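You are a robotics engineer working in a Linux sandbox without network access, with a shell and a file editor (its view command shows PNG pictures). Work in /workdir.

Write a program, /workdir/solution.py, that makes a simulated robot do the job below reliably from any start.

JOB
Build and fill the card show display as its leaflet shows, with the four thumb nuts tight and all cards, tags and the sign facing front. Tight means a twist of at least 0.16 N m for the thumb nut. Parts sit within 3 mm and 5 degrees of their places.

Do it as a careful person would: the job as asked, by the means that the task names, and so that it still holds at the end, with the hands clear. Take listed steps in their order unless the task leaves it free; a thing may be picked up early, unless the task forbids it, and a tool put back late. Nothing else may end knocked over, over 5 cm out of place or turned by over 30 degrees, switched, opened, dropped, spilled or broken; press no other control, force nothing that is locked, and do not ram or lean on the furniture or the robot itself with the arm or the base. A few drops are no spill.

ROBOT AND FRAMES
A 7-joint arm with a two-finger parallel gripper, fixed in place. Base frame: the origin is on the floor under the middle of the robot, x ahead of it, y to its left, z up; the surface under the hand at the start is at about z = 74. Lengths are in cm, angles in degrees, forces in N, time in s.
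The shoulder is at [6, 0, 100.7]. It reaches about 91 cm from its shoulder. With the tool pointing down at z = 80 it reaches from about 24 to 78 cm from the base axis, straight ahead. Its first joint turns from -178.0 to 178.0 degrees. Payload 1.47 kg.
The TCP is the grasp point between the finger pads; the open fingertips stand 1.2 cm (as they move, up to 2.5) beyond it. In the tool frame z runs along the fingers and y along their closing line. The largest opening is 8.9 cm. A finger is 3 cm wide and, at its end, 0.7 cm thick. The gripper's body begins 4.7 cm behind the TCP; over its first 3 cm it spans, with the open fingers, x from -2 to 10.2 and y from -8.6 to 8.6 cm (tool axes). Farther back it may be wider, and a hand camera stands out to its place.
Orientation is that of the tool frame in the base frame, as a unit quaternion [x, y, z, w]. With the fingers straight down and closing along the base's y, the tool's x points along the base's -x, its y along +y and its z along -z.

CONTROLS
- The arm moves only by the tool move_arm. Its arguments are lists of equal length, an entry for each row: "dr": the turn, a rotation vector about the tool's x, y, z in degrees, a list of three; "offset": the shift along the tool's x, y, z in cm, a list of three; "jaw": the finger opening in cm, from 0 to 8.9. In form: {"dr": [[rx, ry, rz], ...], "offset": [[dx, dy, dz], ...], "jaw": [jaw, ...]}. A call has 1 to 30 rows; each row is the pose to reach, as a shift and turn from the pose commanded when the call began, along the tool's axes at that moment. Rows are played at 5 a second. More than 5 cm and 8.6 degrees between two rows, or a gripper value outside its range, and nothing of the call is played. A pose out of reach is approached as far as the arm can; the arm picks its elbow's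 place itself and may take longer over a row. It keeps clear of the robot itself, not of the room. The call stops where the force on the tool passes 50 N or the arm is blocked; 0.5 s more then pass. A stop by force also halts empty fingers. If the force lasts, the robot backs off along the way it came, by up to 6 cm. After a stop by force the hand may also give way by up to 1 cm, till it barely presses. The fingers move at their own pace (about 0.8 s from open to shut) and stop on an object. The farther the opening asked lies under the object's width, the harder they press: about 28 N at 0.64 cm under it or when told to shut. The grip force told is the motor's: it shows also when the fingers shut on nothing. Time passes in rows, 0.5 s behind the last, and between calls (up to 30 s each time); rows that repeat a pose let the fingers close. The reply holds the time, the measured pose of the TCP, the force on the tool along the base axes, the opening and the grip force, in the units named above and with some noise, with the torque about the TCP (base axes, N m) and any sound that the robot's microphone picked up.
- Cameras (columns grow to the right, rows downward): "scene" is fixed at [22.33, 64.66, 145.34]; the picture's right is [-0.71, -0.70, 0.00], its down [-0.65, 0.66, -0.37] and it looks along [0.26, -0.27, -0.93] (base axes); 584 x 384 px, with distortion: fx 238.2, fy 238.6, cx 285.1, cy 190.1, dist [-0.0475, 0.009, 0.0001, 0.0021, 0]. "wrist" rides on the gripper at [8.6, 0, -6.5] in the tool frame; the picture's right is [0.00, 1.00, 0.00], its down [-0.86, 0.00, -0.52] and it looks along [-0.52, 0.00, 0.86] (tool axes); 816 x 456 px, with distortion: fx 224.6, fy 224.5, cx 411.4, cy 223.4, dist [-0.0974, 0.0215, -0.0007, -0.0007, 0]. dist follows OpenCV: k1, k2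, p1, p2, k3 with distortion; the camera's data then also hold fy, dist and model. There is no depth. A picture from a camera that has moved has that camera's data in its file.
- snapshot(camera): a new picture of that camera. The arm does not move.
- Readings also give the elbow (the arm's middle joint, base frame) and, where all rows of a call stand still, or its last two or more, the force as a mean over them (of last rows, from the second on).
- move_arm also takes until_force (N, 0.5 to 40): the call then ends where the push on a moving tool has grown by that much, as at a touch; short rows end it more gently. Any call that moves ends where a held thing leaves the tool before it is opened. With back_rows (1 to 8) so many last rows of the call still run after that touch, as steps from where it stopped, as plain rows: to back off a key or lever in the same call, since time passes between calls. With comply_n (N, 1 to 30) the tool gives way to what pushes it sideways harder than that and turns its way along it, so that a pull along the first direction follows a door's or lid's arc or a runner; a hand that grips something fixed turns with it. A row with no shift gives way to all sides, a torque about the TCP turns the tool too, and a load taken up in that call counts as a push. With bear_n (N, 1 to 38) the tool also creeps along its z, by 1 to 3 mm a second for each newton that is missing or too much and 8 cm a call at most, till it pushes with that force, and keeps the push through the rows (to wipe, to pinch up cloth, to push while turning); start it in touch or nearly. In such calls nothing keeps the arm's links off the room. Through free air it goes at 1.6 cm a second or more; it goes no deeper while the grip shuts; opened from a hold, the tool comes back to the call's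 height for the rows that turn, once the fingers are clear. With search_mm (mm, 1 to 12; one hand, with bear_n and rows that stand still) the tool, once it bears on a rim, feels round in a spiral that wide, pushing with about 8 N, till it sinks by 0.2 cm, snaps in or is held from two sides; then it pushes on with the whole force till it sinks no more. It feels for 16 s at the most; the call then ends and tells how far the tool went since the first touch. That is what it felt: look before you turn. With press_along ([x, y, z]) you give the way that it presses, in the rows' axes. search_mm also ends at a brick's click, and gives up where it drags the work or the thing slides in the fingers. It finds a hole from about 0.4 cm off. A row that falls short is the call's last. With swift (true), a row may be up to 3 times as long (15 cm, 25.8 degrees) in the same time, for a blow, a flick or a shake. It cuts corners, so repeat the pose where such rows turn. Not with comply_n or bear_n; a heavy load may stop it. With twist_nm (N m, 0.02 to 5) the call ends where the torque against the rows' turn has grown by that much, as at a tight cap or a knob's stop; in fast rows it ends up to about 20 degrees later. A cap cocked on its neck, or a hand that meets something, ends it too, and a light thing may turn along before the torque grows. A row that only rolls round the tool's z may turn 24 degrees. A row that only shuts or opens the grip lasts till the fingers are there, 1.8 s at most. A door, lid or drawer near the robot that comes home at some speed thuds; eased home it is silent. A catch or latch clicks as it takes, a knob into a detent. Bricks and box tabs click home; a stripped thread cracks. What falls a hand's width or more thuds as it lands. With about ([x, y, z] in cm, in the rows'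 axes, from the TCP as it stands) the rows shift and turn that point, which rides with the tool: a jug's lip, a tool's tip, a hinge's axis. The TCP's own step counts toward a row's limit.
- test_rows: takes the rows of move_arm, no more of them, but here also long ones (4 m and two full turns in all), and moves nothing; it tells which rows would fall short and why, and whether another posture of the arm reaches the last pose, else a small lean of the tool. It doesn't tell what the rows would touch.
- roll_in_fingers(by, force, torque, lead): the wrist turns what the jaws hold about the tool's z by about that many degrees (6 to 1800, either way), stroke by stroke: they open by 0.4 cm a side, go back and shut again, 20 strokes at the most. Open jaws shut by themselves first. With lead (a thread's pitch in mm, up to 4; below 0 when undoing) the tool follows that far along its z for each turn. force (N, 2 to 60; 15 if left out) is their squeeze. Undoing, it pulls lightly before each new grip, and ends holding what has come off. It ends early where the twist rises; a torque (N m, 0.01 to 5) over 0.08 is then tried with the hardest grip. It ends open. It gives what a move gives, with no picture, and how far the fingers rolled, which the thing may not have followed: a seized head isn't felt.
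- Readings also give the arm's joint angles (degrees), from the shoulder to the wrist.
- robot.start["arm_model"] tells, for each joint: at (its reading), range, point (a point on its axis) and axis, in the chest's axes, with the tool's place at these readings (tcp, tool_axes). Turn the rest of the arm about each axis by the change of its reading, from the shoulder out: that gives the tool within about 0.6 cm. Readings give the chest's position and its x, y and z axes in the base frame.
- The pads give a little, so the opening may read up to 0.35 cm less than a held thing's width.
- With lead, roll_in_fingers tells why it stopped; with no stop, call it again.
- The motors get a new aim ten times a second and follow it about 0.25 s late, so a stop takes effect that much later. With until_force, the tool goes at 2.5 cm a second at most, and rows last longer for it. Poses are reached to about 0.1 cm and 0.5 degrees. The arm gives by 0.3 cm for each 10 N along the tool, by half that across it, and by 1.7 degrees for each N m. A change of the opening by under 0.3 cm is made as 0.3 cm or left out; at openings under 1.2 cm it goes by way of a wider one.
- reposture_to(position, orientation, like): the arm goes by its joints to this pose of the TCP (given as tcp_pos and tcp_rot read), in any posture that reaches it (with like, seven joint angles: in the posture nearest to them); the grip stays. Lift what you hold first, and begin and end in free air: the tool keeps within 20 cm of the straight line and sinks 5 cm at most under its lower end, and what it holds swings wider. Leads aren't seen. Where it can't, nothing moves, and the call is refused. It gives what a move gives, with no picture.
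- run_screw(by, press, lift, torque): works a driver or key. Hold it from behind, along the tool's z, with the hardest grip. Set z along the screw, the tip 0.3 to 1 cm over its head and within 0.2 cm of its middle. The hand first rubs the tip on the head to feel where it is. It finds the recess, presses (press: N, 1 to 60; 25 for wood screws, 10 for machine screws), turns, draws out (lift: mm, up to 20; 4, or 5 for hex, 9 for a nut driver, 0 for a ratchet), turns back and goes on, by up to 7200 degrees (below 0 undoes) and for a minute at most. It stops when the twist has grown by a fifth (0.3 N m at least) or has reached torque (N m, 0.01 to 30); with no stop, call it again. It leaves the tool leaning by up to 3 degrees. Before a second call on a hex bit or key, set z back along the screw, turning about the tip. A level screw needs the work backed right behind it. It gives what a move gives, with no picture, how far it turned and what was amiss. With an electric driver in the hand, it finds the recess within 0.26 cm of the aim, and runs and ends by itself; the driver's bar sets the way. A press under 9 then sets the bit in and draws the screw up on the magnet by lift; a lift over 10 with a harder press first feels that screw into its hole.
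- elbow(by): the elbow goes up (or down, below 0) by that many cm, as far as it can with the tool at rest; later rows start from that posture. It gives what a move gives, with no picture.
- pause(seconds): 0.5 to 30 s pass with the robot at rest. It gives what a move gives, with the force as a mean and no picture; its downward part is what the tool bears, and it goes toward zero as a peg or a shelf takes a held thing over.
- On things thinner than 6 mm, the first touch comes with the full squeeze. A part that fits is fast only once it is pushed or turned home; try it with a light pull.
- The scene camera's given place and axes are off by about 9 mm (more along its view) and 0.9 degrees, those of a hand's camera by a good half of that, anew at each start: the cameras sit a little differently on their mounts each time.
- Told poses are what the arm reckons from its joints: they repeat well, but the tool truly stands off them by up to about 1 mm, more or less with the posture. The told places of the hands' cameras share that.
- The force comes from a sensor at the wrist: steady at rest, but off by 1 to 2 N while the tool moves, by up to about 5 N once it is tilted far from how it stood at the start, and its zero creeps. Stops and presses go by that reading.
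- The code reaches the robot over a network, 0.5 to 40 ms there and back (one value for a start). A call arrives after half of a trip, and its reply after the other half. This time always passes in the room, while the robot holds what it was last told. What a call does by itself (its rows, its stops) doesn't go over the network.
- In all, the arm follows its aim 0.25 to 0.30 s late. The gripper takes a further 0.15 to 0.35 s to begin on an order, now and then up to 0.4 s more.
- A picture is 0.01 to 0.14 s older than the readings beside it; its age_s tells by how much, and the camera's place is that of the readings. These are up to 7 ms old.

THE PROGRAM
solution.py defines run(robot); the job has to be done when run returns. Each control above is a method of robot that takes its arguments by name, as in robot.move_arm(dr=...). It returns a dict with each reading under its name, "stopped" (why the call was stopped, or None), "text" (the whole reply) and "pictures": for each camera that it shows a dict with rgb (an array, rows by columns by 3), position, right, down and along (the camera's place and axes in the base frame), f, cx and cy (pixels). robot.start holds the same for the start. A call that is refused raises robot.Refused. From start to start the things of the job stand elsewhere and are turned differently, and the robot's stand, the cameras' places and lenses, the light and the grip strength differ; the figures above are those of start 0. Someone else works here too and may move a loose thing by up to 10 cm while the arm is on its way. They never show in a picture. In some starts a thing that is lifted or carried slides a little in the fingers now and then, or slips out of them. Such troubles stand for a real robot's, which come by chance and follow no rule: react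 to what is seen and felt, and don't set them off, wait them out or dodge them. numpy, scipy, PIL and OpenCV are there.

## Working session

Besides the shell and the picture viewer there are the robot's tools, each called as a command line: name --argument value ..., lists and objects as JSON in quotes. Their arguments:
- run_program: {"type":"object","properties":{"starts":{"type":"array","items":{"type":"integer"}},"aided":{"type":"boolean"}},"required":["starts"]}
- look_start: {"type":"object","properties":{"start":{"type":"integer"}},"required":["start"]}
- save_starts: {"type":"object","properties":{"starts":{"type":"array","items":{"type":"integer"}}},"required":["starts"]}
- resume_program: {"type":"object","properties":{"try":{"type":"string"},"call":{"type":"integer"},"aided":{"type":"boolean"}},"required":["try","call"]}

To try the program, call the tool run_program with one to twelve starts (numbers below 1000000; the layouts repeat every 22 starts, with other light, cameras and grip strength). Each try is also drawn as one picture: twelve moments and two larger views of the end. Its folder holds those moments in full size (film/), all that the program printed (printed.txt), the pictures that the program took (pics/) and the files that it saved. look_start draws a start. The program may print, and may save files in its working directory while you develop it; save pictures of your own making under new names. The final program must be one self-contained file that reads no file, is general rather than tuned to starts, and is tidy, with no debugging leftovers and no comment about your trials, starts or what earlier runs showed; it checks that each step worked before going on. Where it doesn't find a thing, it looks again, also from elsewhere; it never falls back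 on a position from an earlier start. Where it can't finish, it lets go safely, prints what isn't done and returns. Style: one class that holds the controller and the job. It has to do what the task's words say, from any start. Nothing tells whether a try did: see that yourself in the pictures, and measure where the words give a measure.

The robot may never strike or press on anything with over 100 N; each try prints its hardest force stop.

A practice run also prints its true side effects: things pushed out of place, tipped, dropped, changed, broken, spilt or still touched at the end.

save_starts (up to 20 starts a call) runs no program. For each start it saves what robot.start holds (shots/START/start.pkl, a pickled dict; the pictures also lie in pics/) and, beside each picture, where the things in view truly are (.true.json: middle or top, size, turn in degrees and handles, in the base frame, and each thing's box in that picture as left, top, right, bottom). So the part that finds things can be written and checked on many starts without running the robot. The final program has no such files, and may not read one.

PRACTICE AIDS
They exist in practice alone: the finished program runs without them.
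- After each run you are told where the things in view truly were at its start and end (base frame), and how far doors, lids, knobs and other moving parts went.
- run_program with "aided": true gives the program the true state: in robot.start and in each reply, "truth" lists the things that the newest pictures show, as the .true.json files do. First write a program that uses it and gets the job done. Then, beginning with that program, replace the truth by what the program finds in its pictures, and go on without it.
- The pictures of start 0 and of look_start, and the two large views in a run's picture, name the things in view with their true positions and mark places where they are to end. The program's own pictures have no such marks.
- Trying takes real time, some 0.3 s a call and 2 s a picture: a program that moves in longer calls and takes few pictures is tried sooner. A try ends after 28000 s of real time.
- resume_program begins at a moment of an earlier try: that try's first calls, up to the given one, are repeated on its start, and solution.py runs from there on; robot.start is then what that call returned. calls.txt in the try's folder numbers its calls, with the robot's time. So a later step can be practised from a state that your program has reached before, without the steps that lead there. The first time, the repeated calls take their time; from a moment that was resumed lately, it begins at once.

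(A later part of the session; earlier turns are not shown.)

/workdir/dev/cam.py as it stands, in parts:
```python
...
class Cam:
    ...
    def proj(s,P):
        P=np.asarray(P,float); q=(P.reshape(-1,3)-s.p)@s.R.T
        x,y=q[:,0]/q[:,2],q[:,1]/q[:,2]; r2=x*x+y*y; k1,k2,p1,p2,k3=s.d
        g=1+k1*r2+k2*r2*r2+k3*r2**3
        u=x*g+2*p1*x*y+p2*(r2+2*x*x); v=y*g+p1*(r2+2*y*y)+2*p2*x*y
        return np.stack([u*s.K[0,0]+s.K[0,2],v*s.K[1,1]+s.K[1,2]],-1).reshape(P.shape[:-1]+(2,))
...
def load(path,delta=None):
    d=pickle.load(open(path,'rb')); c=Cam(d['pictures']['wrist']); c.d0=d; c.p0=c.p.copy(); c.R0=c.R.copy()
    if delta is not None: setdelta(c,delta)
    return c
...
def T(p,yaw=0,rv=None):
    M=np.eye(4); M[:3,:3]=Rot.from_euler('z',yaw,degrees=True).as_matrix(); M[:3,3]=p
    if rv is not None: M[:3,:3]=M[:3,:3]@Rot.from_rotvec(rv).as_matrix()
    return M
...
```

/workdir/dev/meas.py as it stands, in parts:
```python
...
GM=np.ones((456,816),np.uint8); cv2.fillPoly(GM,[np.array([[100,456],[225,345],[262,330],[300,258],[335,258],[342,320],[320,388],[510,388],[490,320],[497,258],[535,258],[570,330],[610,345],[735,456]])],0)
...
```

run_program --starts '[0,1,2,3,4,5,6,7,8,9,10]' --aided true

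```text
start 0: the program ran to its end; ended at 14 s after 10 calls; force stops 0; side effects: none; picture: runs/006_start0/film.png
truly, at the start (base frame, cm): display plinth middle [40.2, 39.7, 75.1], turned -72.0 degrees; slotted rail middle [68.0, 17.6, 76.0], turned 45.0 degrees; slotted rail middle [71.0, 7.6, 75.8], turned 27.0 degrees; stepped side middle [58.7, 17.0, 80.3], turned -45.0 degrees; stepped side middle [68.6, 26.9, 80.3], turned -45.0 degrees; red card slab middle [17.7, 71.1, 81.7], turned -45.0 degrees; blue card slab middle [8.0, 61.3, 81.7], turned -45.0 degrees; yellow card slab middle [24.3, 77.6, 81.7], turned -45.0 degrees; green card slab middle [14.5, 67.8, 81.7], turned -45.0 degrees; purple card slab middle [21.0, 74.3, 81.7], turned -45.0 degrees; orange card slab middle [11.2, 64.6, 81.7], turned -45.0 degrees; white price tag middle [20.7, 57.1, 77.0], turned -45.0 degrees; pink price tag middle [25.0, 61.3, 77.0], turned -45.0 degrees; teal price tag middle [16.5, 52.8, 77.0], turned -45.0 degrees; display sign middle [30.5, 67.1, 76.4], turned -45.0 degrees; thumb nut middle [52.0, 19.4, 75.6], turned 135.0 degrees
truly, at the end (base frame, cm): display plinth middle [40.2, 39.7, 75.1], turned -72.0 degrees; slotted rail middle [68.0, 17.6, 76.0], turned 45.0 degrees; slotted rail middle [71.0, 7.6, 75.8], turned 27.0 degrees; stepped side middle [58.7, 17.0, 80.3], turned -45.0 degrees; stepped side middle [68.6, 26.9, 80.3], turned -45.0 degrees; red card slab middle [17.7, 71.1, 81.7], turned -45.0 degrees; blue card slab middle [8.0, 61.3, 81.7], turned -45.0 degrees; yellow card slab middle [24.3, 77.6, 81.7], turned -45.0 degrees; green card slab middle [14.5, 67.8, 81.7], turned -45.0 degrees; purple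 card slab middle [21.0, 74.3, 81.7], turned -45.0 degrees; orange card slab middle [11.2, 64.6, 81.7], turned -45.0 degrees; white price tag middle [20.7, 57.1, 77.0], turned -45.0 degrees; pink price tag middle [25.0, 61.3, 77.0], turned -45.0 degrees; teal price tag middle [16.5, 52.8, 77.0], turned -45.0 degrees; display sign middle [30.5, 67.1, 76.4], turned -45.0 degrees; thumb nut middle [52.0, 19.4, 75.6], turned 135.0 degrees
jump [-25.  16.   0.  75.   0.  89.   0.] 0.01 [-23.9, 16.2, -1.5, 74.4, 0.4, 89.6, -0.1] 4.9 None
[-23.8, 16.2, -1.5, 74.5, 0.4, 89.6, -0.2] [0.06 0.02 0.02]
[7.7, 16.4, 21.8, 75.5, -6.1, 89.0, 3.9] [-0.03 -0.02 -0.04]
[41.5, 20.2, 44.2, 74.9, -14.2, 90.4, 8.7] [-0.03 -0.02 -0.13]

start 1: the program ran to its end; ended at 15 s after 10 calls; force stops 0; side effects: none; picture: runs/006_start1/film.png
truly, at the start (base frame, cm): display plinth middle [34.4, 45.8, 75.1], turned -46.0 degrees; slotted rail middle [55.9, 18.8, 76.0], turned 43.0 degrees; slotted rail middle [59.7, 14.7, 76.0], turned 43.0 degrees; stepped side middle [46.6, 18.4, 80.3], turned -47.0 degrees; stepped side middle [56.8, 28.0, 80.3], turned -47.0 degrees; red card slab middle [8.8, 72.5, 81.7], turned -47.0 degrees; blue card slab middle [-1.3, 63.0, 81.7], turned -47.0 degrees; yellow card slab middle [15.4, 78.8, 81.7], turned -47.0 degrees; green card slab middle [5.4, 69.3, 81.7], turned -47.0 degrees; purple card slab middle [12.1, 75.7, 81.7], turned -47.0 degrees; orange card slab middle [2.1, 66.2, 81.7], turned -47.0 degrees; white price tag middle [11.3, 58.4, 77.0], turned -47.0 degrees; pink price tag middle [15.7, 62.5, 77.0], turned -47.0 degrees; teal price tag middle [7.0, 54.3, 77.0], turned -47.0 degrees; display sign middle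 [21.4, 68.2, 76.4], turned -47.0 degrees; thumb nut middle [39.9, 21.1, 75.6], turned 133.0 degrees
truly, at the end (base frame, cm): display plinth middle [34.4, 45.8, 75.1], turned -46.0 degrees; slotted rail middle [55.9, 18.8, 76.0], turned 43.0 degrees; slotted rail middle [59.7, 14.7, 76.0], turned 43.0 degrees; stepped side middle [46.6, 18.4, 80.3], turned -47.0 degrees; stepped side middle [56.8, 28.0, 80.3], turned -47.0 degrees; red card slab middle [8.8, 72.5, 81.7], turned -47.0 degrees; blue card slab middle [-1.3, 63.0, 81.7], turned -47.0 degrees; yellow card slab middle [15.4, 78.8, 81.7], turned -47.0 degrees; green card slab middle [5.4, 69.3, 81.7], turned -47.0 degrees; purple card slab middle [12.1, 75.7, 81.7], turned -47.0 degrees; orange card slab middle [2.1, 66.2, 81.7], turned -47.0 degrees; white price tag middle [11.3, 58.4, 77.0], turned -47.0 degrees; pink price tag middle [15.7, 62.5, 77.0], turned -47.0 degrees; teal price tag middle [7.0, 54.3, 77.0], turned -47.0 degrees; display sign middle [21.4, 68.2, 76.4], turned -47.0 degrees; thumb nut middle [39.9, 21.1, 75.6], turned 133.0 degrees
jump [75. 16. -0. 75. -0. 89. -0.] 0.01 [72.4, 16.1, 3.5, 74.7, -1.2, 89.4, 0.5] 4.9 None
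[72.4, 16.0, 3.5, 74.7, -1.1, 89.3, 0.9] [-0.03  0.04  0.02]
[42.5, 17.1, -22.4, 75.0, 6.6, 89.2, -4.5] [ 0.13  0.09 -0.23]
[9.2, 20.5, -45.3, 74.7, 14.4, 90.8, -8.9] [-0.13  0.   -0.01]

start 2: the program ran to its end; ended at 14 s after 10 calls; force stops 0; side effects: none; picture: runs/006_start2/film.png
truly, at the start (base frame, cm): display plinth middle [45.8, 35.6, 75.1], turned -149.0 degrees; slotted rail middle [69.5, 10.6, 76.0], turned 56.0 degrees; slotted rail middle [74.2, 7.5, 76.0], turned 56.0 degrees; stepped side middle [60.5, 8.3, 80.3], turned -34.0 degrees; stepped side middle [68.4, 19.9, 80.3], turned -34.0 degrees; red card slab middle [21.2, 60.1, 81.7], turned -54.0 degrees; blue card slab middle [10.1, 51.9, 81.7], turned -54.0 degrees; yellow card slab middle [28.7, 65.6, 81.7], turned -54.0 degrees; green card slab middle [17.5, 57.4, 81.7], turned -54.0 degrees; purple card slab middle [25.0, 62.8, 81.7], turned -54.0 degrees; orange card slab middle [13.8, 54.6, 81.7], turned -54.0 degrees; white price tag middle [22.1, 45.8, 77.0], turned -54.0 degrees; pink price tag middle [26.9, 49.4, 77.0], turned -54.0 degrees; teal price tag middle [17.3, 42.3, 77.0], turned -54.0 degrees; display sign middle [33.2, 54.3, 76.4], turned -54.0 degrees; thumb nut middle [53.5, 9.5, 75.6], turned 146.0 degrees
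truly, at the end (base frame, cm): display plinth middle [45.8, 35.6, 75.1], turned -149.0 degrees; slotted rail middle [69.5, 10.6, 76.0], turned 56.0 degrees; slotted rail middle [74.2, 7.5, 76.0], turned 56.0 degrees; stepped side middle [60.5, 8.3, 80.3], turned -34.0 degrees; stepped side middle [68.4, 19.9, 80.3], turned -34.0 degrees; red card slab middle [21.2, 60.1, 81.7], turned -54.0 degrees; blue card slab middle [10.1, 51.9, 81.7], turned -54.0 degrees; yellow card slab middle [28.7, 65.6, 81.7], turned -54.0 degrees; green card slab middle [17.5, 57.4, 81.7], turned -54.0 degrees; purple card slab middle [25.0, 62.8, 81.7], turned -54.0 degrees; orange card slab middle [13.8, 54.6, 81.7], turned -54.0 degrees; white price tag middle [22.1, 45.8, 77.0], turned -54.0 degrees; pink price tag middle [26.9, 49.4, 77.0], turned -54.0 degrees; teal price tag middle [17.3, 42.3, 77.0], turned -54.0 degrees; display sign middle [33.2, 54.3, 76.4], turned -54.0 degrees; thumb nut middle [53.5, 9.5, 75.6], turned 146.0 degrees
jump [75. 16. -0. 75. -0. 89.  0.] 0.01 [76.2, 15.9, -1.3, 74.9, 0.0, 89.2, 0.1] 4.7 None
[76.2, 15.9, -1.3, 75.0, 0.1, 89.2, 0.0] [ 0.01 -0.01  0.01]
[42.3, 17.1, -22.1, 75.0, 6.6, 89.3, -4.0] [ 0.01  0.1  -0.26]
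[8.9, 21.0, -45.2, 73.8, 14.6, 91.1, -9.1] [ 0.08 -0.06  0.13]

start 3: the program ran to its end; ended at 14 s after 10 calls; force stops 0; side effects: none; picture: runs/006_start3/film.png
truly, at the start (base frame, cm): display plinth middle [45.5, 36.4, 75.1], turned -50.0 degrees; slotted rail middle [68.3, 11.9, 76.0], turned -131.0 degrees; slotted rail middle [71.0, 5.6, 76.0], turned 43.0 degrees; stepped side middle [57.9, 9.4, 80.3], turned -47.0 degrees; stepped side middle [68.2, 18.9, 80.3], turned -47.0 degrees; red card slab middle [17.8, 62.6, 81.7], turned -47.0 degrees; blue card slab middle [7.7, 53.1, 81.7], turned -47.0 degrees; yellow card slab middle [24.5, 68.9, 81.7], turned -47.0 degrees; green card slab middle [14.4, 59.4, 81.7], turned -47.0 degrees; purple card slab middle [21.2, 65.7, 81.7], turned -47.0 degrees; orange card slab middle [11.1, 56.2, 81.7], turned -47.0 degrees; white price tag middle [20.3, 48.5, 77.0], turned -47.0 degrees; pink price tag middle [24.7, 52.6, 77.0], turned -47.0 degrees; teal price tag middle [16.0, 44.4, 77.0], turned -47.0 degrees; display sign middle [30.4, 58.2, 76.4], turned -47.0 degrees; thumb nut middle [51.3, 12.1, 75.6], turned 133.0 degrees
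truly, at the end (base frame, cm): display plinth middle [45.5, 36.4, 75.1], turned -50.0 degrees; slotted rail middle [68.3, 11.9, 76.0], turned -131.0 degrees; slotted rail middle [71.0, 5.6, 76.0], turned 43.0 degrees; stepped side middle [57.9, 9.4, 80.3], turned -47.0 degrees; stepped side middle [68.2, 18.9, 80.3], turned -47.0 degrees; red card slab middle [17.8, 62.6, 81.7], turned -47.0 degrees; blue card slab middle [7.7, 53.1, 81.7], turned -47.0 degrees; yellow card slab middle [24.5, 68.9, 81.7], turned -47.0 degrees; green card slab middle [14.4, 59.4, 81.7], turned -47.0 degrees; purple card slab middle [21.2, 65.7, 81.7], turned -47.0 degrees; orange card slab middle [11.1, 56.2, 81.7], turned -47.0 degrees; white price tag middle [20.3, 48.5, 77.0], turned -47.0 degrees; pink price tag middle [24.7, 52.6, 77.0], turned -47.0 degrees; teal price tag middle [16.0, 44.4, 77.0], turned -47.0 degrees; display sign middle [30.4, 58.2, 76.4], turned -47.0 degrees; thumb nut middle [51.3, 12.1, 75.6], turned 133.0 degrees
jump [-25.  16.   0.  75.  -0.  89.   0.] 0.01 [-23.8, 15.8, -1.5, 75.1, 0.6, 89.1, -0.1] 4.5 None
[-23.8, 15.7, -1.6, 75.2, 0.5, 89.0, -0.2] [-0.04  0.02 -0.02]
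[8.0, 16.9, 21.8, 75.0, -6.3, 89.6, 3.8] [-0.04 -0.02 -0.11]
[41.6, 20.2, 44.1, 74.8, -14.3, 90.5, 8.8] [ 0.02 -0.01 -0.06]

start 4: the program ran to its end; ended at 15 s after 10 calls; force stops 0; side effects: none; picture: runs/006_start4/film.png
truly, at the start (base frame, cm): display plinth middle [42.4, 37.9, 75.1], turned -125.0 degrees; slotted rail middle [64.5, 12.5, 76.0], turned 43.0 degrees; slotted rail middle [65.1, 4.9, 76.0], turned -144.0 degrees; stepped side middle [55.2, 12.3, 80.3], turned -47.0 degrees; stepped side middle [65.5, 21.8, 80.3], turned -47.0 degrees; red card slab middle [15.6, 64.3, 81.7], turned -39.0 degrees; blue card slab middle [6.9, 53.5, 81.7], turned -39.0 degrees; yellow card slab middle [21.4, 71.4, 81.7], turned -39.0 degrees; green card slab middle [12.7, 60.7, 81.7], turned -39.0 degrees; purple card slab middle [18.5, 67.9, 81.7], turned -39.0 degrees; orange card slab middle [9.8, 57.1, 81.7], turned -39.0 degrees; white price tag middle [20.0, 50.7, 77.0], turned -39.0 degrees; pink price tag middle [23.8, 55.3, 77.0], turned -39.0 degrees; teal price tag middle [16.3, 46.0, 77.0], turned -39.0 degrees; display sign middle [28.7, 61.7, 76.4], turned -39.0 degrees; thumb nut middle [47.7, 14.1, 75.6], turned -136.0 degrees
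truly, at the end (base frame, cm): display plinth middle [42.4, 37.9, 75.1], turned -125.0 degrees; slotted rail middle [64.5, 12.5, 76.0], turned 43.0 degrees; slotted rail middle [65.1, 4.9, 76.0], turned -144.0 degrees; stepped side middle [55.2, 12.3, 80.3], turned -47.0 degrees; stepped side middle [65.5, 21.8, 80.3], turned -47.0 degrees; red card slab middle [15.6, 64.3, 81.7], turned -39.0 degrees; blue card slab middle [6.9, 53.5, 81.7], turned -39.0 degrees; yellow card slab middle [21.4, 71.4, 81.7], turned -39.0 degrees; green card slab middle [12.7, 60.7, 81.7], turned -39.0 degrees; purple card slab middle [18.5, 67.9, 81.7], turned -39.0 degrees; orange card slab middle [9.8, 57.1, 81.7], turned -39.0 degrees; white price tag middle [20.0, 50.7, 77.0], turned -39.0 degrees; pink price tag middle [23.8, 55.3, 77.0], turned -39.0 degrees; teal price tag middle [16.3, 46.0, 77.0], turned -39.0 degrees; display sign middle [28.7, 61.7, 76.4], turned -39.0 degrees; thumb nut middle [47.7, 14.1, 75.6], turned -136.0 degrees
jump [75. 16. -0. 75.  0. 89.  0.] 0.01 [73.4, 16.1, 2.2, 74.7, -0.7, 89.5, 0.6] 4.7 None
[73.3, 16.0, 2.2, 74.8, -0.7, 89.5, 0.5] [ 0.   -0.05 -0.02]
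[39.8, 16.8, -19.0, 74.9, 5.8, 89.4, -3.9] [ 0.03  0.16 -0.14]
[9.8, 19.6, -45.4, 75.7, 13.9, 90.1, -8.7] [-0.27  0.01  0.06]

start 5: the program ran to its end; ended at 14 s after 10 calls; force stops 0; side effects: none; picture: runs/006_start5/film.png
truly, at the start (base frame, cm): display plinth middle [30.3, 34.4, 75.1], turned -38.0 degrees; slotted rail middle [60.0, 12.1, 76.0], turned 48.0 degrees; slotted rail middle [66.3, 10.7, 76.0], turned 44.0 degrees; stepped side middle [50.8, 11.1, 80.3], turned -42.0 degrees; stepped side middle [60.2, 21.4, 80.3], turned -42.0 degrees; red card slab middle [7.0, 66.6, 81.7], turned -45.0 degrees; blue card slab middle [-2.7, 56.8, 81.7], turned -45.0 degrees; yellow card slab middle [13.4, 73.1, 81.7], turned -45.0 degrees; green card slab middle [3.7, 63.3, 81.7], turned -45.0 degrees; purple card slab middle [10.2, 69.9, 81.7], turned -45.0 degrees; orange card slab middle [0.5, 60.0, 81.7], turned -45.0 degrees; white price tag middle [10.0, 52.6, 77.0], turned -45.0 degrees; pink price tag middle [14.2, 56.9, 77.0], turned -45.0 degrees; teal price tag middle [5.8, 48.3, 77.0], turned -45.0 degrees; display sign middle [19.7, 62.7, 76.4], turned -45.0 degrees; thumb nut middle [46.3, 13.1, 75.6], turned -158.0 degrees
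truly, at the end (base frame, cm): display plinth middle [30.3, 34.4, 75.1], turned -38.0 degrees; slotted rail middle [60.0, 12.1, 76.0], turned 48.0 degrees; slotted rail middle [66.3, 10.7, 76.0], turned 44.0 degrees; stepped side middle [50.8, 11.1, 80.3], turned -42.0 degrees; stepped side middle [60.2, 21.4, 80.3], turned -42.0 degrees; red card slab middle [7.0, 66.6, 81.7], turned -45.0 degrees; blue card slab middle [-2.7, 56.8, 81.7], turned -45.0 degrees; yellow card slab middle [13.4, 73.1, 81.7], turned -45.0 degrees; green card slab middle [3.7, 63.3, 81.7], turned -45.0 degrees; purple card slab middle [10.2, 69.9, 81.7], turned -45.0 degrees; orange card slab middle [0.5, 60.0, 81.7], turned -45.0 degrees; white price tag middle [10.0, 52.6, 77.0], turned -45.0 degrees; pink price tag middle [14.2, 56.9, 77.0], turned -45.0 degrees; teal price tag middle [5.8, 48.3, 77.0], turned -45.0 degrees; display sign middle [19.7, 62.7, 76.4], turned -45.0 degrees; thumb nut middle [46.3, 13.1, 75.6], turned -158.0 degrees
jump [-25.  16.   0.  75.   0.  89.   0.] 0.01 [-23.7, 15.7, -1.6, 75.3, 0.3, 89.0, -0.2] 4.5 None
[-23.7, 15.7, -1.6, 75.3, 0.3, 89.0, -0.3] [-0.04  0.02 -0.02]
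[7.9, 17.0, 21.7, 74.6, -5.9, 89.6, 3.8] [0.07 0.02 0.12]
[41.5, 20.1, 44.2, 75.2, -14.1, 90.4, 8.7] [-0.08 -0.11 -0.16]

start 6: the program ran to its end; ended at 14 s after 10 calls; force stops 0; side effects: none; picture: runs/006_start6/film.png
truly, at the start (base frame, cm): display plinth middle [31.0, 45.0, 75.1], turned -64.0 degrees; slotted rail middle [57.4, 21.1, 76.0], turned 45.0 degrees; slotted rail middle [61.3, 17.2, 76.0], turned 45.0 degrees; stepped side middle [48.1, 20.5, 80.3], turned -45.0 degrees; stepped side middle [58.0, 30.4, 80.3], turned -45.0 degrees; red card slab middle [7.1, 74.6, 81.7], turned -45.0 degrees; blue card slab middle [-2.6, 64.8, 81.7], turned -45.0 degrees; yellow card slab middle [13.6, 81.1, 81.7], turned -45.0 degrees; green card slab middle [3.9, 71.3, 81.7], turned -45.0 degrees; purple card slab middle [10.4, 77.9, 81.7], turned -45.0 degrees; orange card slab middle [0.6, 68.1, 81.7], turned -45.0 degrees; white price tag middle [10.1, 60.6, 77.0], turned -45.0 degrees; pink price tag middle [14.4, 64.8, 77.0], turned -45.0 degrees; teal price tag middle [5.9, 56.4, 77.0], turned -45.0 degrees; display sign middle [19.9, 70.6, 76.4], turned -45.0 degrees; thumb nut middle [41.4, 23.0, 75.6], turned 135.0 degrees
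truly, at the end (base frame, cm): display plinth middle [31.0, 45.0, 75.1], turned -64.0 degrees; slotted rail middle [57.4, 21.1, 76.0], turned 45.0 degrees; slotted rail middle [61.3, 17.2, 76.0], turned 45.0 degrees; stepped side middle [48.1, 20.5, 80.3], turned -45.0 degrees; stepped side middle [58.0, 30.4, 80.3], turned -45.0 degrees; red card slab middle [7.1, 74.6, 81.7], turned -45.0 degrees; blue card slab middle [-2.6, 64.8, 81.7], turned -45.0 degrees; yellow card slab middle [13.6, 81.1, 81.7], turned -45.0 degrees; green card slab middle [3.9, 71.3, 81.7], turned -45.0 degrees; purple card slab middle [10.4, 77.9, 81.7], turned -45.0 degrees; orange card slab middle [0.6, 68.1, 81.7], turned -45.0 degrees; white price tag middle [10.1, 60.6, 77.0], turned -45.0 degrees; pink price tag middle [14.4, 64.8, 77.0], turned -45.0 degrees; teal price tag middle [5.9, 56.4, 77.0], turned -45.0 degrees; display sign middle [19.9, 70.6, 76.4], turned -45.0 degrees; thumb nut middle [41.4, 23.0, 75.6], turned 135.0 degrees
jump [75. 16. -0. 75. -0. 89. -0.] 0.01 [73.2, 16.1, 2.3, 74.7, -0.7, 89.4, 0.5] 4.0 None
[73.3, 16.0, 2.2, 74.8, -0.7, 89.4, 0.4] [0.02 0.03 0.01]
[39.9, 16.5, -19.1, 75.3, 5.6, 89.3, -3.3] [-0.02 -0.07 -0.12]
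[8.8, 20.5, -44.7, 74.3, 14.3, 90.7, -9.0] [0.06 0.   0.16]

start 7: the program ran to its end; ended at 14 s after 10 calls; force stops 0; side effects: none; picture: runs/006_start7/film.png
truly, at the start (base frame, cm): display plinth middle [26.9, 40.8, 75.1], turned 166.0 degrees; slotted rail middle [53.8, 17.6, 76.0], turned 45.0 degrees; slotted rail middle [58.5, 8.7, 75.8], turned -120.0 degrees; stepped side middle [44.5, 17.0, 80.3], turned -45.0 degrees; stepped side middle [54.4, 26.9, 80.3], turned -45.0 degrees; red card slab middle [3.6, 71.1, 81.7], turned -45.0 degrees; blue card slab middle [-6.2, 61.3, 81.7], turned -45.0 degrees; yellow card slab middle [10.1, 77.6, 81.7], turned -45.0 degrees; green card slab middle [0.4, 67.8, 81.7], turned -45.0 degrees; purple card slab middle [6.9, 74.3, 81.7], turned -45.0 degrees; orange card slab middle [-2.9, 64.6, 81.7], turned -45.0 degrees; white price tag middle [6.6, 57.1, 77.0], turned -45.0 degrees; pink price tag middle [10.8, 61.3, 77.0], turned -45.0 degrees; teal price tag middle [2.3, 52.8, 77.0], turned -45.0 degrees; display sign middle [16.3, 67.1, 76.4], turned -45.0 degrees; thumb nut middle [37.8, 19.4, 75.6], turned 135.0 degrees
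truly, at the end (base frame, cm): display plinth middle [26.9, 40.8, 75.1], turned 166.0 degrees; slotted rail middle [53.8, 17.6, 76.0], turned 45.0 degrees; slotted rail middle [58.5, 8.7, 75.8], turned -120.0 degrees; stepped side middle [44.5, 17.0, 80.3], turned -45.0 degrees; stepped side middle [54.4, 26.9, 80.3], turned -45.0 degrees; red card slab middle [3.6, 71.1, 81.7], turned -45.0 degrees; blue card slab middle [-6.2, 61.3, 81.7], turned -45.0 degrees; yellow card slab middle [10.1, 77.6, 81.7], turned -45.0 degrees; green card slab middle [0.4, 67.8, 81.7], turned -45.0 degrees; purple card slab middle [6.9, 74.3, 81.7], turned -45.0 degrees; orange card slab middle [-2.9, 64.6, 81.7], turned -45.0 degrees; white price tag middle [6.6, 57.1, 77.0], turned -45.0 degrees; pink price tag middle [10.8, 61.3, 77.0], turned -45.0 degrees; teal price tag middle [2.3, 52.8, 77.0], turned -45.0 degrees; display sign middle [16.3, 67.1, 76.4], turned -45.0 degrees; thumb nut middle [37.8, 19.4, 75.6], turned 135.0 degrees
jump [75. 16.  0. 75. -0. 89.  0.] 0.01 [72.1, 16.3, 3.7, 74.4, -1.1, 89.7, 0.6] 4.4 None
[72.1, 16.3, 3.8, 74.4, -1.1, 89.7, 0.6] [0.01 0.01 0.03]
[42.4, 16.6, -22.3, 75.5, 6.6, 89.1, -4.0] [-0.03 -0.02 -0.17]
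[9.6, 20.1, -45.4, 75.2, 14.1, 90.0, -9.0] [-0.03 -0.05  0.08]

start 8: the program ran to its end; ended at 14 s after 10 calls; force stops 0; side effects: none; picture: runs/006_start8/film.png
truly, at the start (base frame, cm): display plinth middle [44.5, 5.6, 75.1], turned -89.0 degrees; slotted rail middle [44.0, -31.9, 76.0], turned 2.0 degrees; slotted rail middle [44.1, -37.5, 76.0], turned 2.0 degrees; stepped side middle [36.8, -25.9, 80.3], turned -88.0 degrees; stepped side middle [50.8, -25.5, 80.3], turned -88.0 degrees; red card slab middle [47.8, 42.7, 81.7], turned -90.0 degrees; blue card slab middle [34.0, 42.7, 81.7], turned -90.0 degrees; yellow card slab middle [57.0, 42.7, 81.7], turned -90.0 degrees; green card slab middle [43.2, 42.7, 81.7], turned -90.0 degrees; purple card slab middle [52.4, 42.7, 81.7], turned -90.0 degrees; orange card slab middle [38.6, 42.7, 81.7], turned -90.0 degrees; white price tag middle [40.0, 30.7, 77.0], turned -90.0 degrees; pink price tag middle [46.0, 30.7, 77.0], turned -90.0 degrees; teal price tag middle [34.0, 30.7, 77.0], turned -90.0 degrees; display sign middle [54.0, 30.9, 76.4], turned -90.0 degrees; thumb nut middle [33.6, -19.5, 75.6], turned 92.0 degrees
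truly, at the end (base frame, cm): display plinth middle [44.5, 5.6, 75.1], turned -89.0 degrees; slotted rail middle [44.0, -31.9, 76.0], turned 2.0 degrees; slotted rail middle [44.1, -37.5, 76.0], turned 2.0 degrees; stepped side middle [36.8, -25.9, 80.3], turned -88.0 degrees; stepped side middle [50.8, -25.5, 80.3], turned -88.0 degrees; red card slab middle [47.8, 42.7, 81.7], turned -90.0 degrees; blue card slab middle [34.0, 42.7, 81.7], turned -90.0 degrees; yellow card slab middle [57.0, 42.7, 81.7], turned -90.0 degrees; green card slab middle [43.2, 42.7, 81.7], turned -90.0 degrees; purple card slab middle [52.4, 42.7, 81.7], turned -90.0 degrees; orange card slab middle [38.6, 42.7, 81.7], turned -90.0 degrees; white price tag middle [40.0, 30.7, 77.0], turned -90.0 degrees; pink price tag middle [46.0, 30.7, 77.0], turned -90.0 degrees; teal price tag middle [34.0, 30.7, 77.0], turned -90.0 degrees; display sign middle [54.0, 30.9, 76.4], turned -90.0 degrees; thumb nut middle [33.6, -19.5, 75.6], turned 92.0 degrees
jump [-25.  16.  -0.  75.   0.  89.  -0.] 0.01 [-26.0, 16.0, 1.3, 74.8, -0.4, 89.3, 0.1] 4.7 None
[-26.0, 16.0, 1.3, 74.8, -0.4, 89.3, 0.1] [0.   0.01 0.03]
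[5.9, 16.6, 24.2, 75.7, -7.0, 88.8, 4.3] [-0.02 -0.   -0.07]
[40.3, 20.8, 46.0, 74.2, -14.5, 91.0, 9.3] [0.03 0.   0.18]

start 9: the program ran to its end; ended at 14 s after 10 calls; force stops 0; side effects: none; picture: runs/006_start9/film.png
truly, at the start (base frame, cm): display plinth middle [33.3, 32.5, 75.1], turned -57.0 degrees; slotted rail middle [61.3, 8.0, 76.0], turned 50.0 degrees; slotted rail middle [65.6, 4.4, 76.0], turned 50.0 degrees; stepped side middle [52.1, 6.6, 80.3], turned -40.0 degrees; stepped side middle [61.0, 17.3, 80.3], turned -40.0 degrees; red card slab middle [9.5, 62.5, 81.7], turned -45.0 degrees; blue card slab middle [-0.2, 52.7, 81.7], turned -45.0 degrees; yellow card slab middle [15.9, 69.1, 81.7], turned -45.0 degrees; green card slab middle [6.2, 59.3, 81.7], turned -45.0 degrees; purple card slab middle [12.7, 65.8, 81.7], turned -45.0 degrees; orange card slab middle [3.0, 56.0, 81.7], turned -45.0 degrees; white price tag middle [12.5, 48.6, 77.0], turned -45.0 degrees; pink price tag middle [16.8, 52.8, 77.0], turned -45.0 degrees; teal price tag middle [8.3, 44.3, 77.0], turned -45.0 degrees; display sign middle [22.2, 58.7, 76.4], turned -45.0 degrees; thumb nut middle [46.6, 9.7, 75.6], turned 164.0 degrees
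truly, at the end (base frame, cm): display plinth middle [33.3, 32.5, 75.1], turned -57.0 degrees; slotted rail middle [61.3, 8.0, 76.0], turned 50.0 degrees; slotted rail middle [65.6, 4.4, 76.0], turned 50.0 degrees; stepped side middle [52.1, 6.6, 80.3], turned -40.0 degrees; stepped side middle [61.0, 17.3, 80.3], turned -40.0 degrees; red card slab middle [9.5, 62.5, 81.7], turned -45.0 degrees; blue card slab middle [-0.2, 52.7, 81.7], turned -45.0 degrees; yellow card slab middle [15.9, 69.1, 81.7], turned -45.0 degrees; green card slab middle [6.2, 59.3, 81.7], turned -45.0 degrees; purple card slab middle [12.7, 65.8, 81.7], turned -45.0 degrees; orange card slab middle [3.0, 56.0, 81.7], turned -45.0 degrees; white price tag middle [12.5, 48.6, 77.0], turned -45.0 degrees; pink price tag middle [16.8, 52.8, 77.0], turned -45.0 degrees; teal price tag middle [8.3, 44.3, 77.0], turned -45.0 degrees; display sign middle [22.2, 58.7, 76.4], turned -45.0 degrees; thumb nut middle [46.6, 9.7, 75.6], turned 164.0 degrees
jump [75. 16.  0. 75. -0. 89.  0.] 0.01 [73.4, 16.2, 2.1, 74.6, -0.6, 89.5, 0.2] 4.3 None
[73.4, 16.0, 2.1, 74.7, -0.6, 89.4, 0.1] [-0.01  0.05  0.04]
[40.2, 15.8, -19.3, 76.2, 5.3, 88.8, -3.3] [-0.15 -0.24 -0.15]
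[8.8, 20.0, -44.4, 75.1, 13.7, 90.4, -8.8] [-0.14 -0.01  0.03]

start 10: the program ran to its end; ended at 14 s after 10 calls; force stops 0; side effects: none; picture: runs/006_start10/film.png
truly, at the start (base frame, cm): display plinth middle [48.3, -0.5, 75.1], turned -84.0 degrees; slotted rail middle [43.9, -35.5, 76.0], turned 2.0 degrees; slotted rail middle [41.9, -45.3, 75.7], turned 10.0 degrees; stepped side middle [36.7, -29.6, 80.3], turned -88.0 degrees; stepped side middle [50.7, -29.1, 80.3], turned -88.0 degrees; red card slab middle [45.0, 37.5, 81.7], turned -90.0 degrees; blue card slab middle [31.2, 37.4, 81.7], turned -90.0 degrees; yellow card slab middle [54.2, 37.5, 81.7], turned -90.0 degrees; green card slab middle [40.4, 37.4, 81.7], turned -90.0 degrees; purple card slab middle [49.6, 37.5, 81.7], turned -90.0 degrees; orange card slab middle [35.8, 37.4, 81.7], turned -90.0 degrees; white price tag middle [37.3, 25.4, 77.0], turned -90.0 degrees; pink price tag middle [43.3, 25.5, 77.0], turned -90.0 degrees; teal price tag middle [31.3, 25.4, 77.0], turned -90.0 degrees; display sign middle [51.2, 25.7, 76.4], turned -90.0 degrees; thumb nut middle [31.8, -25.1, 75.6], turned -123.0 degrees
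truly, at the end (base frame, cm): display plinth middle [48.3, -0.5, 75.1], turned -84.0 degrees; slotted rail middle [43.9, -35.5, 76.0], turned 2.0 degrees; slotted rail middle [41.9, -45.3, 75.7], turned 10.0 degrees; stepped side middle [36.7, -29.6, 80.3], turned -88.0 degrees; stepped side middle [50.7, -29.1, 80.3], turned -88.0 degrees; red card slab middle [45.0, 37.5, 81.7], turned -90.0 degrees; blue card slab middle [31.2, 37.4, 81.7], turned -90.0 degrees; yellow card slab middle [54.2, 37.5, 81.7], turned -90.0 degrees; green card slab middle [40.4, 37.4, 81.7], turned -90.0 degrees; purple card slab middle [49.6, 37.5, 81.7], turned -90.0 degrees; orange card slab middle [35.8, 37.4, 81.7], turned -90.0 degrees; white price tag middle [37.3, 25.4, 77.0], turned -90.0 degrees; pink price tag middle [43.3, 25.5, 77.0], turned -90.0 degrees; teal price tag middle [31.3, 25.4, 77.0], turned -90.0 degrees; display sign middle [51.2, 25.7, 76.4], turned -90.0 degrees; thumb nut middle [31.8, -25.1, 75.6], turned -123.0 degrees
jump [-25.  16.  -0.  75.  -0.  89.  -0.] 0.01 [-24.5, 16.0, -0.6, 74.7, 0.1, 89.4, 0.0] 4.8 None
[-24.4, 16.0, -0.7, 74.8, 0.1, 89.4, 0.0] [0.02 0.   0.03]
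[7.4, 16.9, 22.5, 74.9, -6.5, 89.4, 4.2] [ 0.02  0.02 -0.02]
[40.6, 19.6, 44.9, 75.8, -13.7, 89.8, 8.7] [-0.11 -0.1  -0.02]
```

```bash
cd /workdir; cat > dev/t.py <<'E'
from meas import *
ims=[]
for s in (0,2,4,6,8,10):
    acc=0;wt=0
    xs=np.arange(-20,100,.22); ys=np.arange(100,-60,-.22); X,Y=np.meshgrid(xs,ys); P=np.stack([X,Y,X*0+75.5],-1)
    for n in ('s-25','s25','s75'):
        c=load(f'runs/006_start{s}/{n}.pkl'); uv=c.proj(P).astype(np.float32); v=P-c.p; v/=np.linalg.norm(v,axis=2)[...,None]
        w=cv2.remap(GM.astype(np.float32),uv[...,0],uv[...,1],cv2.INTER_LINEAR)*(v@c.R[2]>.4)*(-v[...,2])**40+1e-30
        acc=acc+cv2.remap(c.rgb,uv[...,0],uv[...,1],cv2.INTER_LINEAR)*w[...,None]; wt=wt+w
    ims.append((acc/wt[...,None]).astype(np.uint8)[...,::-1])
cv2.imwrite('view/a.png',np.vstack([np.hstack(ims[:3]),np.hstack(ims[3:])]))
E
python3 dev/t.py
```

```text
(no output)
```

View /workdir/view/a.png

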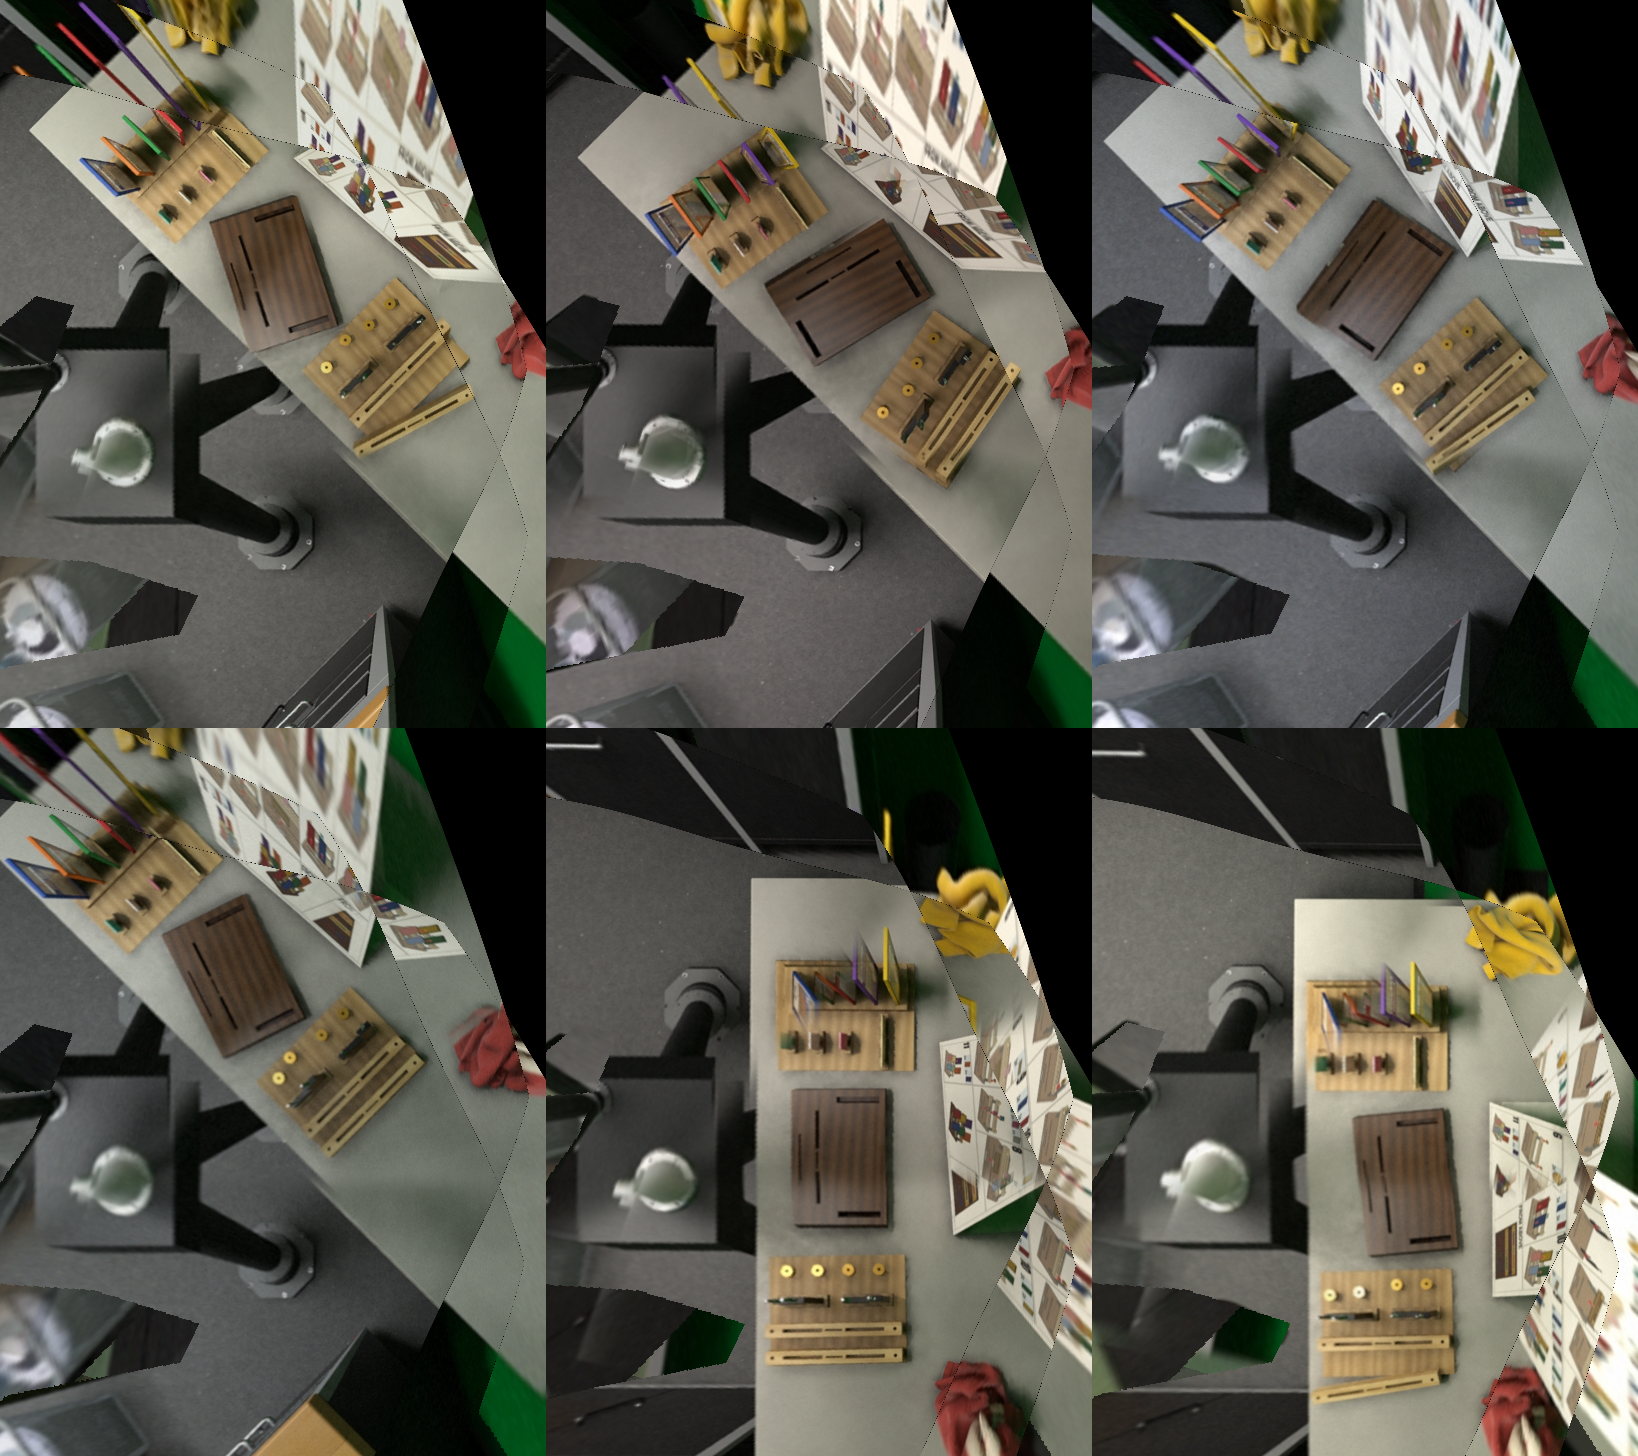

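```bash
cd /workdir; cat > dev/t.py <<'E'
from meas import *
d=np.load('dev/delta0.npy'); ims=[]
for n in('p2','t2'):
    c=load(f'runs/005_start0/{n}.pkl',d); R=Rot.from_quat(c.d0['tcp_rot']).as_matrix(); p=np.array(c.d0['tcp_pos'])
    print(np.round(R.T@(c.p0-p),3),np.round(c.R0@R,4).tolist())
    for x0 in (240,470):
        k=4; im=cv2.warpAffine(c.rgb[...,::-1],np.array([[k,0,-k*x0],[0,k,-k*255.]]),(440,600),flags=cv2.INTER_CUBIC); im=(255*(im/255.)**.5).astype(np.uint8)
        for s in(-1,1):
            for P in [[x,s*y,z] for x in(-1.5,1.5) for y in(4.435,5.135) for z in (1.2,-2.55)]:
                uv=c.proj(R@P+p); cv2.circle(im,tuple(np.round((uv-[x0,255])*k).astype(int)),2,(0,0,255),-1)
        ims.append(im)
cv2.imwrite('view/a.png',np.hstack(ims))
E
python3 dev/t.py
```

```text
Traceback (most recent call last):
  File "/workdir/dev/t.py", line 4, in <module>
    c=load(f'runs/005_start0/{n}.pkl',d); R=Rot.from_quat(c.d0['tcp_rot']).as_matrix(); p=np.array(c.d0['tcp_pos'])
                                                          ~~~~^^^^^^^^^^^
KeyError: 'tcp_rot'
```

View /workdir/view/a.png

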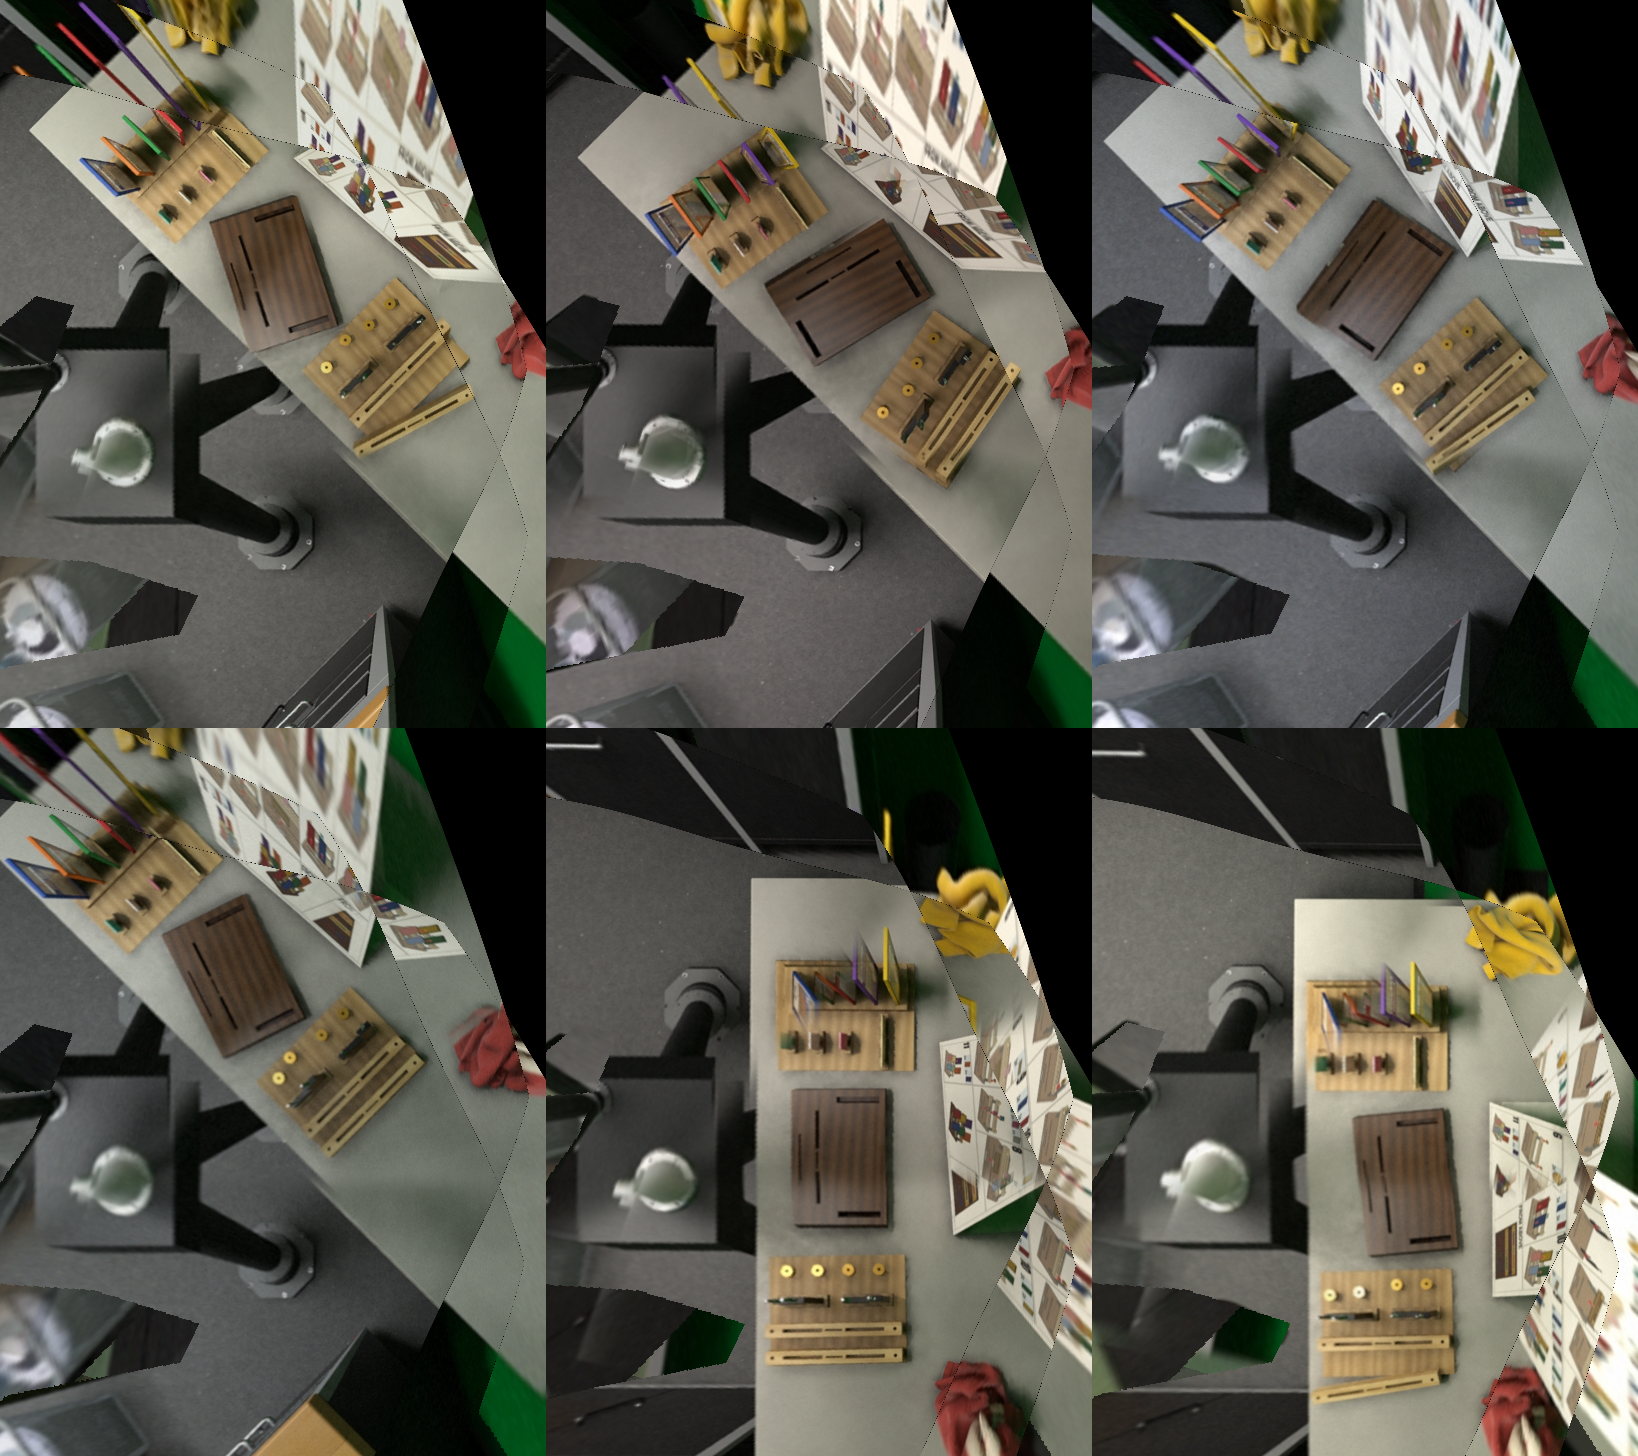

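```bash
cd /workdir; cat > dev/t.py <<'E'
from meas import *
A=[];B=[]
for s in range(24):
    st=pickle.load(open(f'shots/{s}/start.pkl','rb')); c=Cam(st['pictures']['wrist']); R=np.array(st['arm_model']['tool_axes']).T
    A.append(R.T@(c.p-st['tcp_pos'])); B.append(c.R@R)
print(np.mean(A,0),np.std(A,0)); print(np.mean(B,0).round(4),np.std(B,0).max())
print({(p['f'],p['fy'],p['cx'],p['cy'],*p['dist']) for p in [pickle.load(open(f'shots/{s}/start.pkl','rb'))['pictures']['wrist'] for s in range(24)]})
d=np.load('dev/delta0.npy'); ims=[]
for n in('p2','t2'):
    c=load(f'runs/005_start0/{n}.pkl',d); R=c.R0.T@np.mean(B,0); p=c.p0-R@np.mean(A,0)
    for x0 in (240,470):
        k=4; im=cv2.warpAffine(c.rgb[...,::-1],np.array([[k,0,-k*x0],[0,k,-k*255.]]),(440,600),flags=cv2.INTER_CUBIC); im=(255*(im/255.)**.5).astype(np.uint8)
        for s in(-1,1):
            for P in [[x,s*y,z] for x in(-1.5,1.5) for y in(4.435,5.135) for z in (1.2,-2.55)]:
                uv=c.proj(R@P+p); cv2.circle(im,tuple(np.round((uv-[x0,255])*k).astype(int)),2,(0,0,255),-1)
        ims.append(im)
cv2.imwrite('view/a.png',np.hstack(ims))
print(c.d0.keys())
E
python3 dev/t.py
```

```text
[ 8.62586479e+00 -3.09716667e-03 -6.45514058e+00] [0.0315447  0.04348077 0.01756939]
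[[-2.00e-04  1.00e+00 -2.00e-04]
 [-8.56e-01 -2.00e-04 -5.17e-01]
 [-5.17e-01  1.00e-04  8.56e-01]] 0.0011446978226099754
{(224.6, 224.5, 411.4, 223.4, np.float64(-0.0974), np.float64(0.0215), np.float64(-0.0007), np.float64(-0.0007), np.float64(0.0))}
dict_keys(['stopped', 'text', 'taken', 'pictures'])
```

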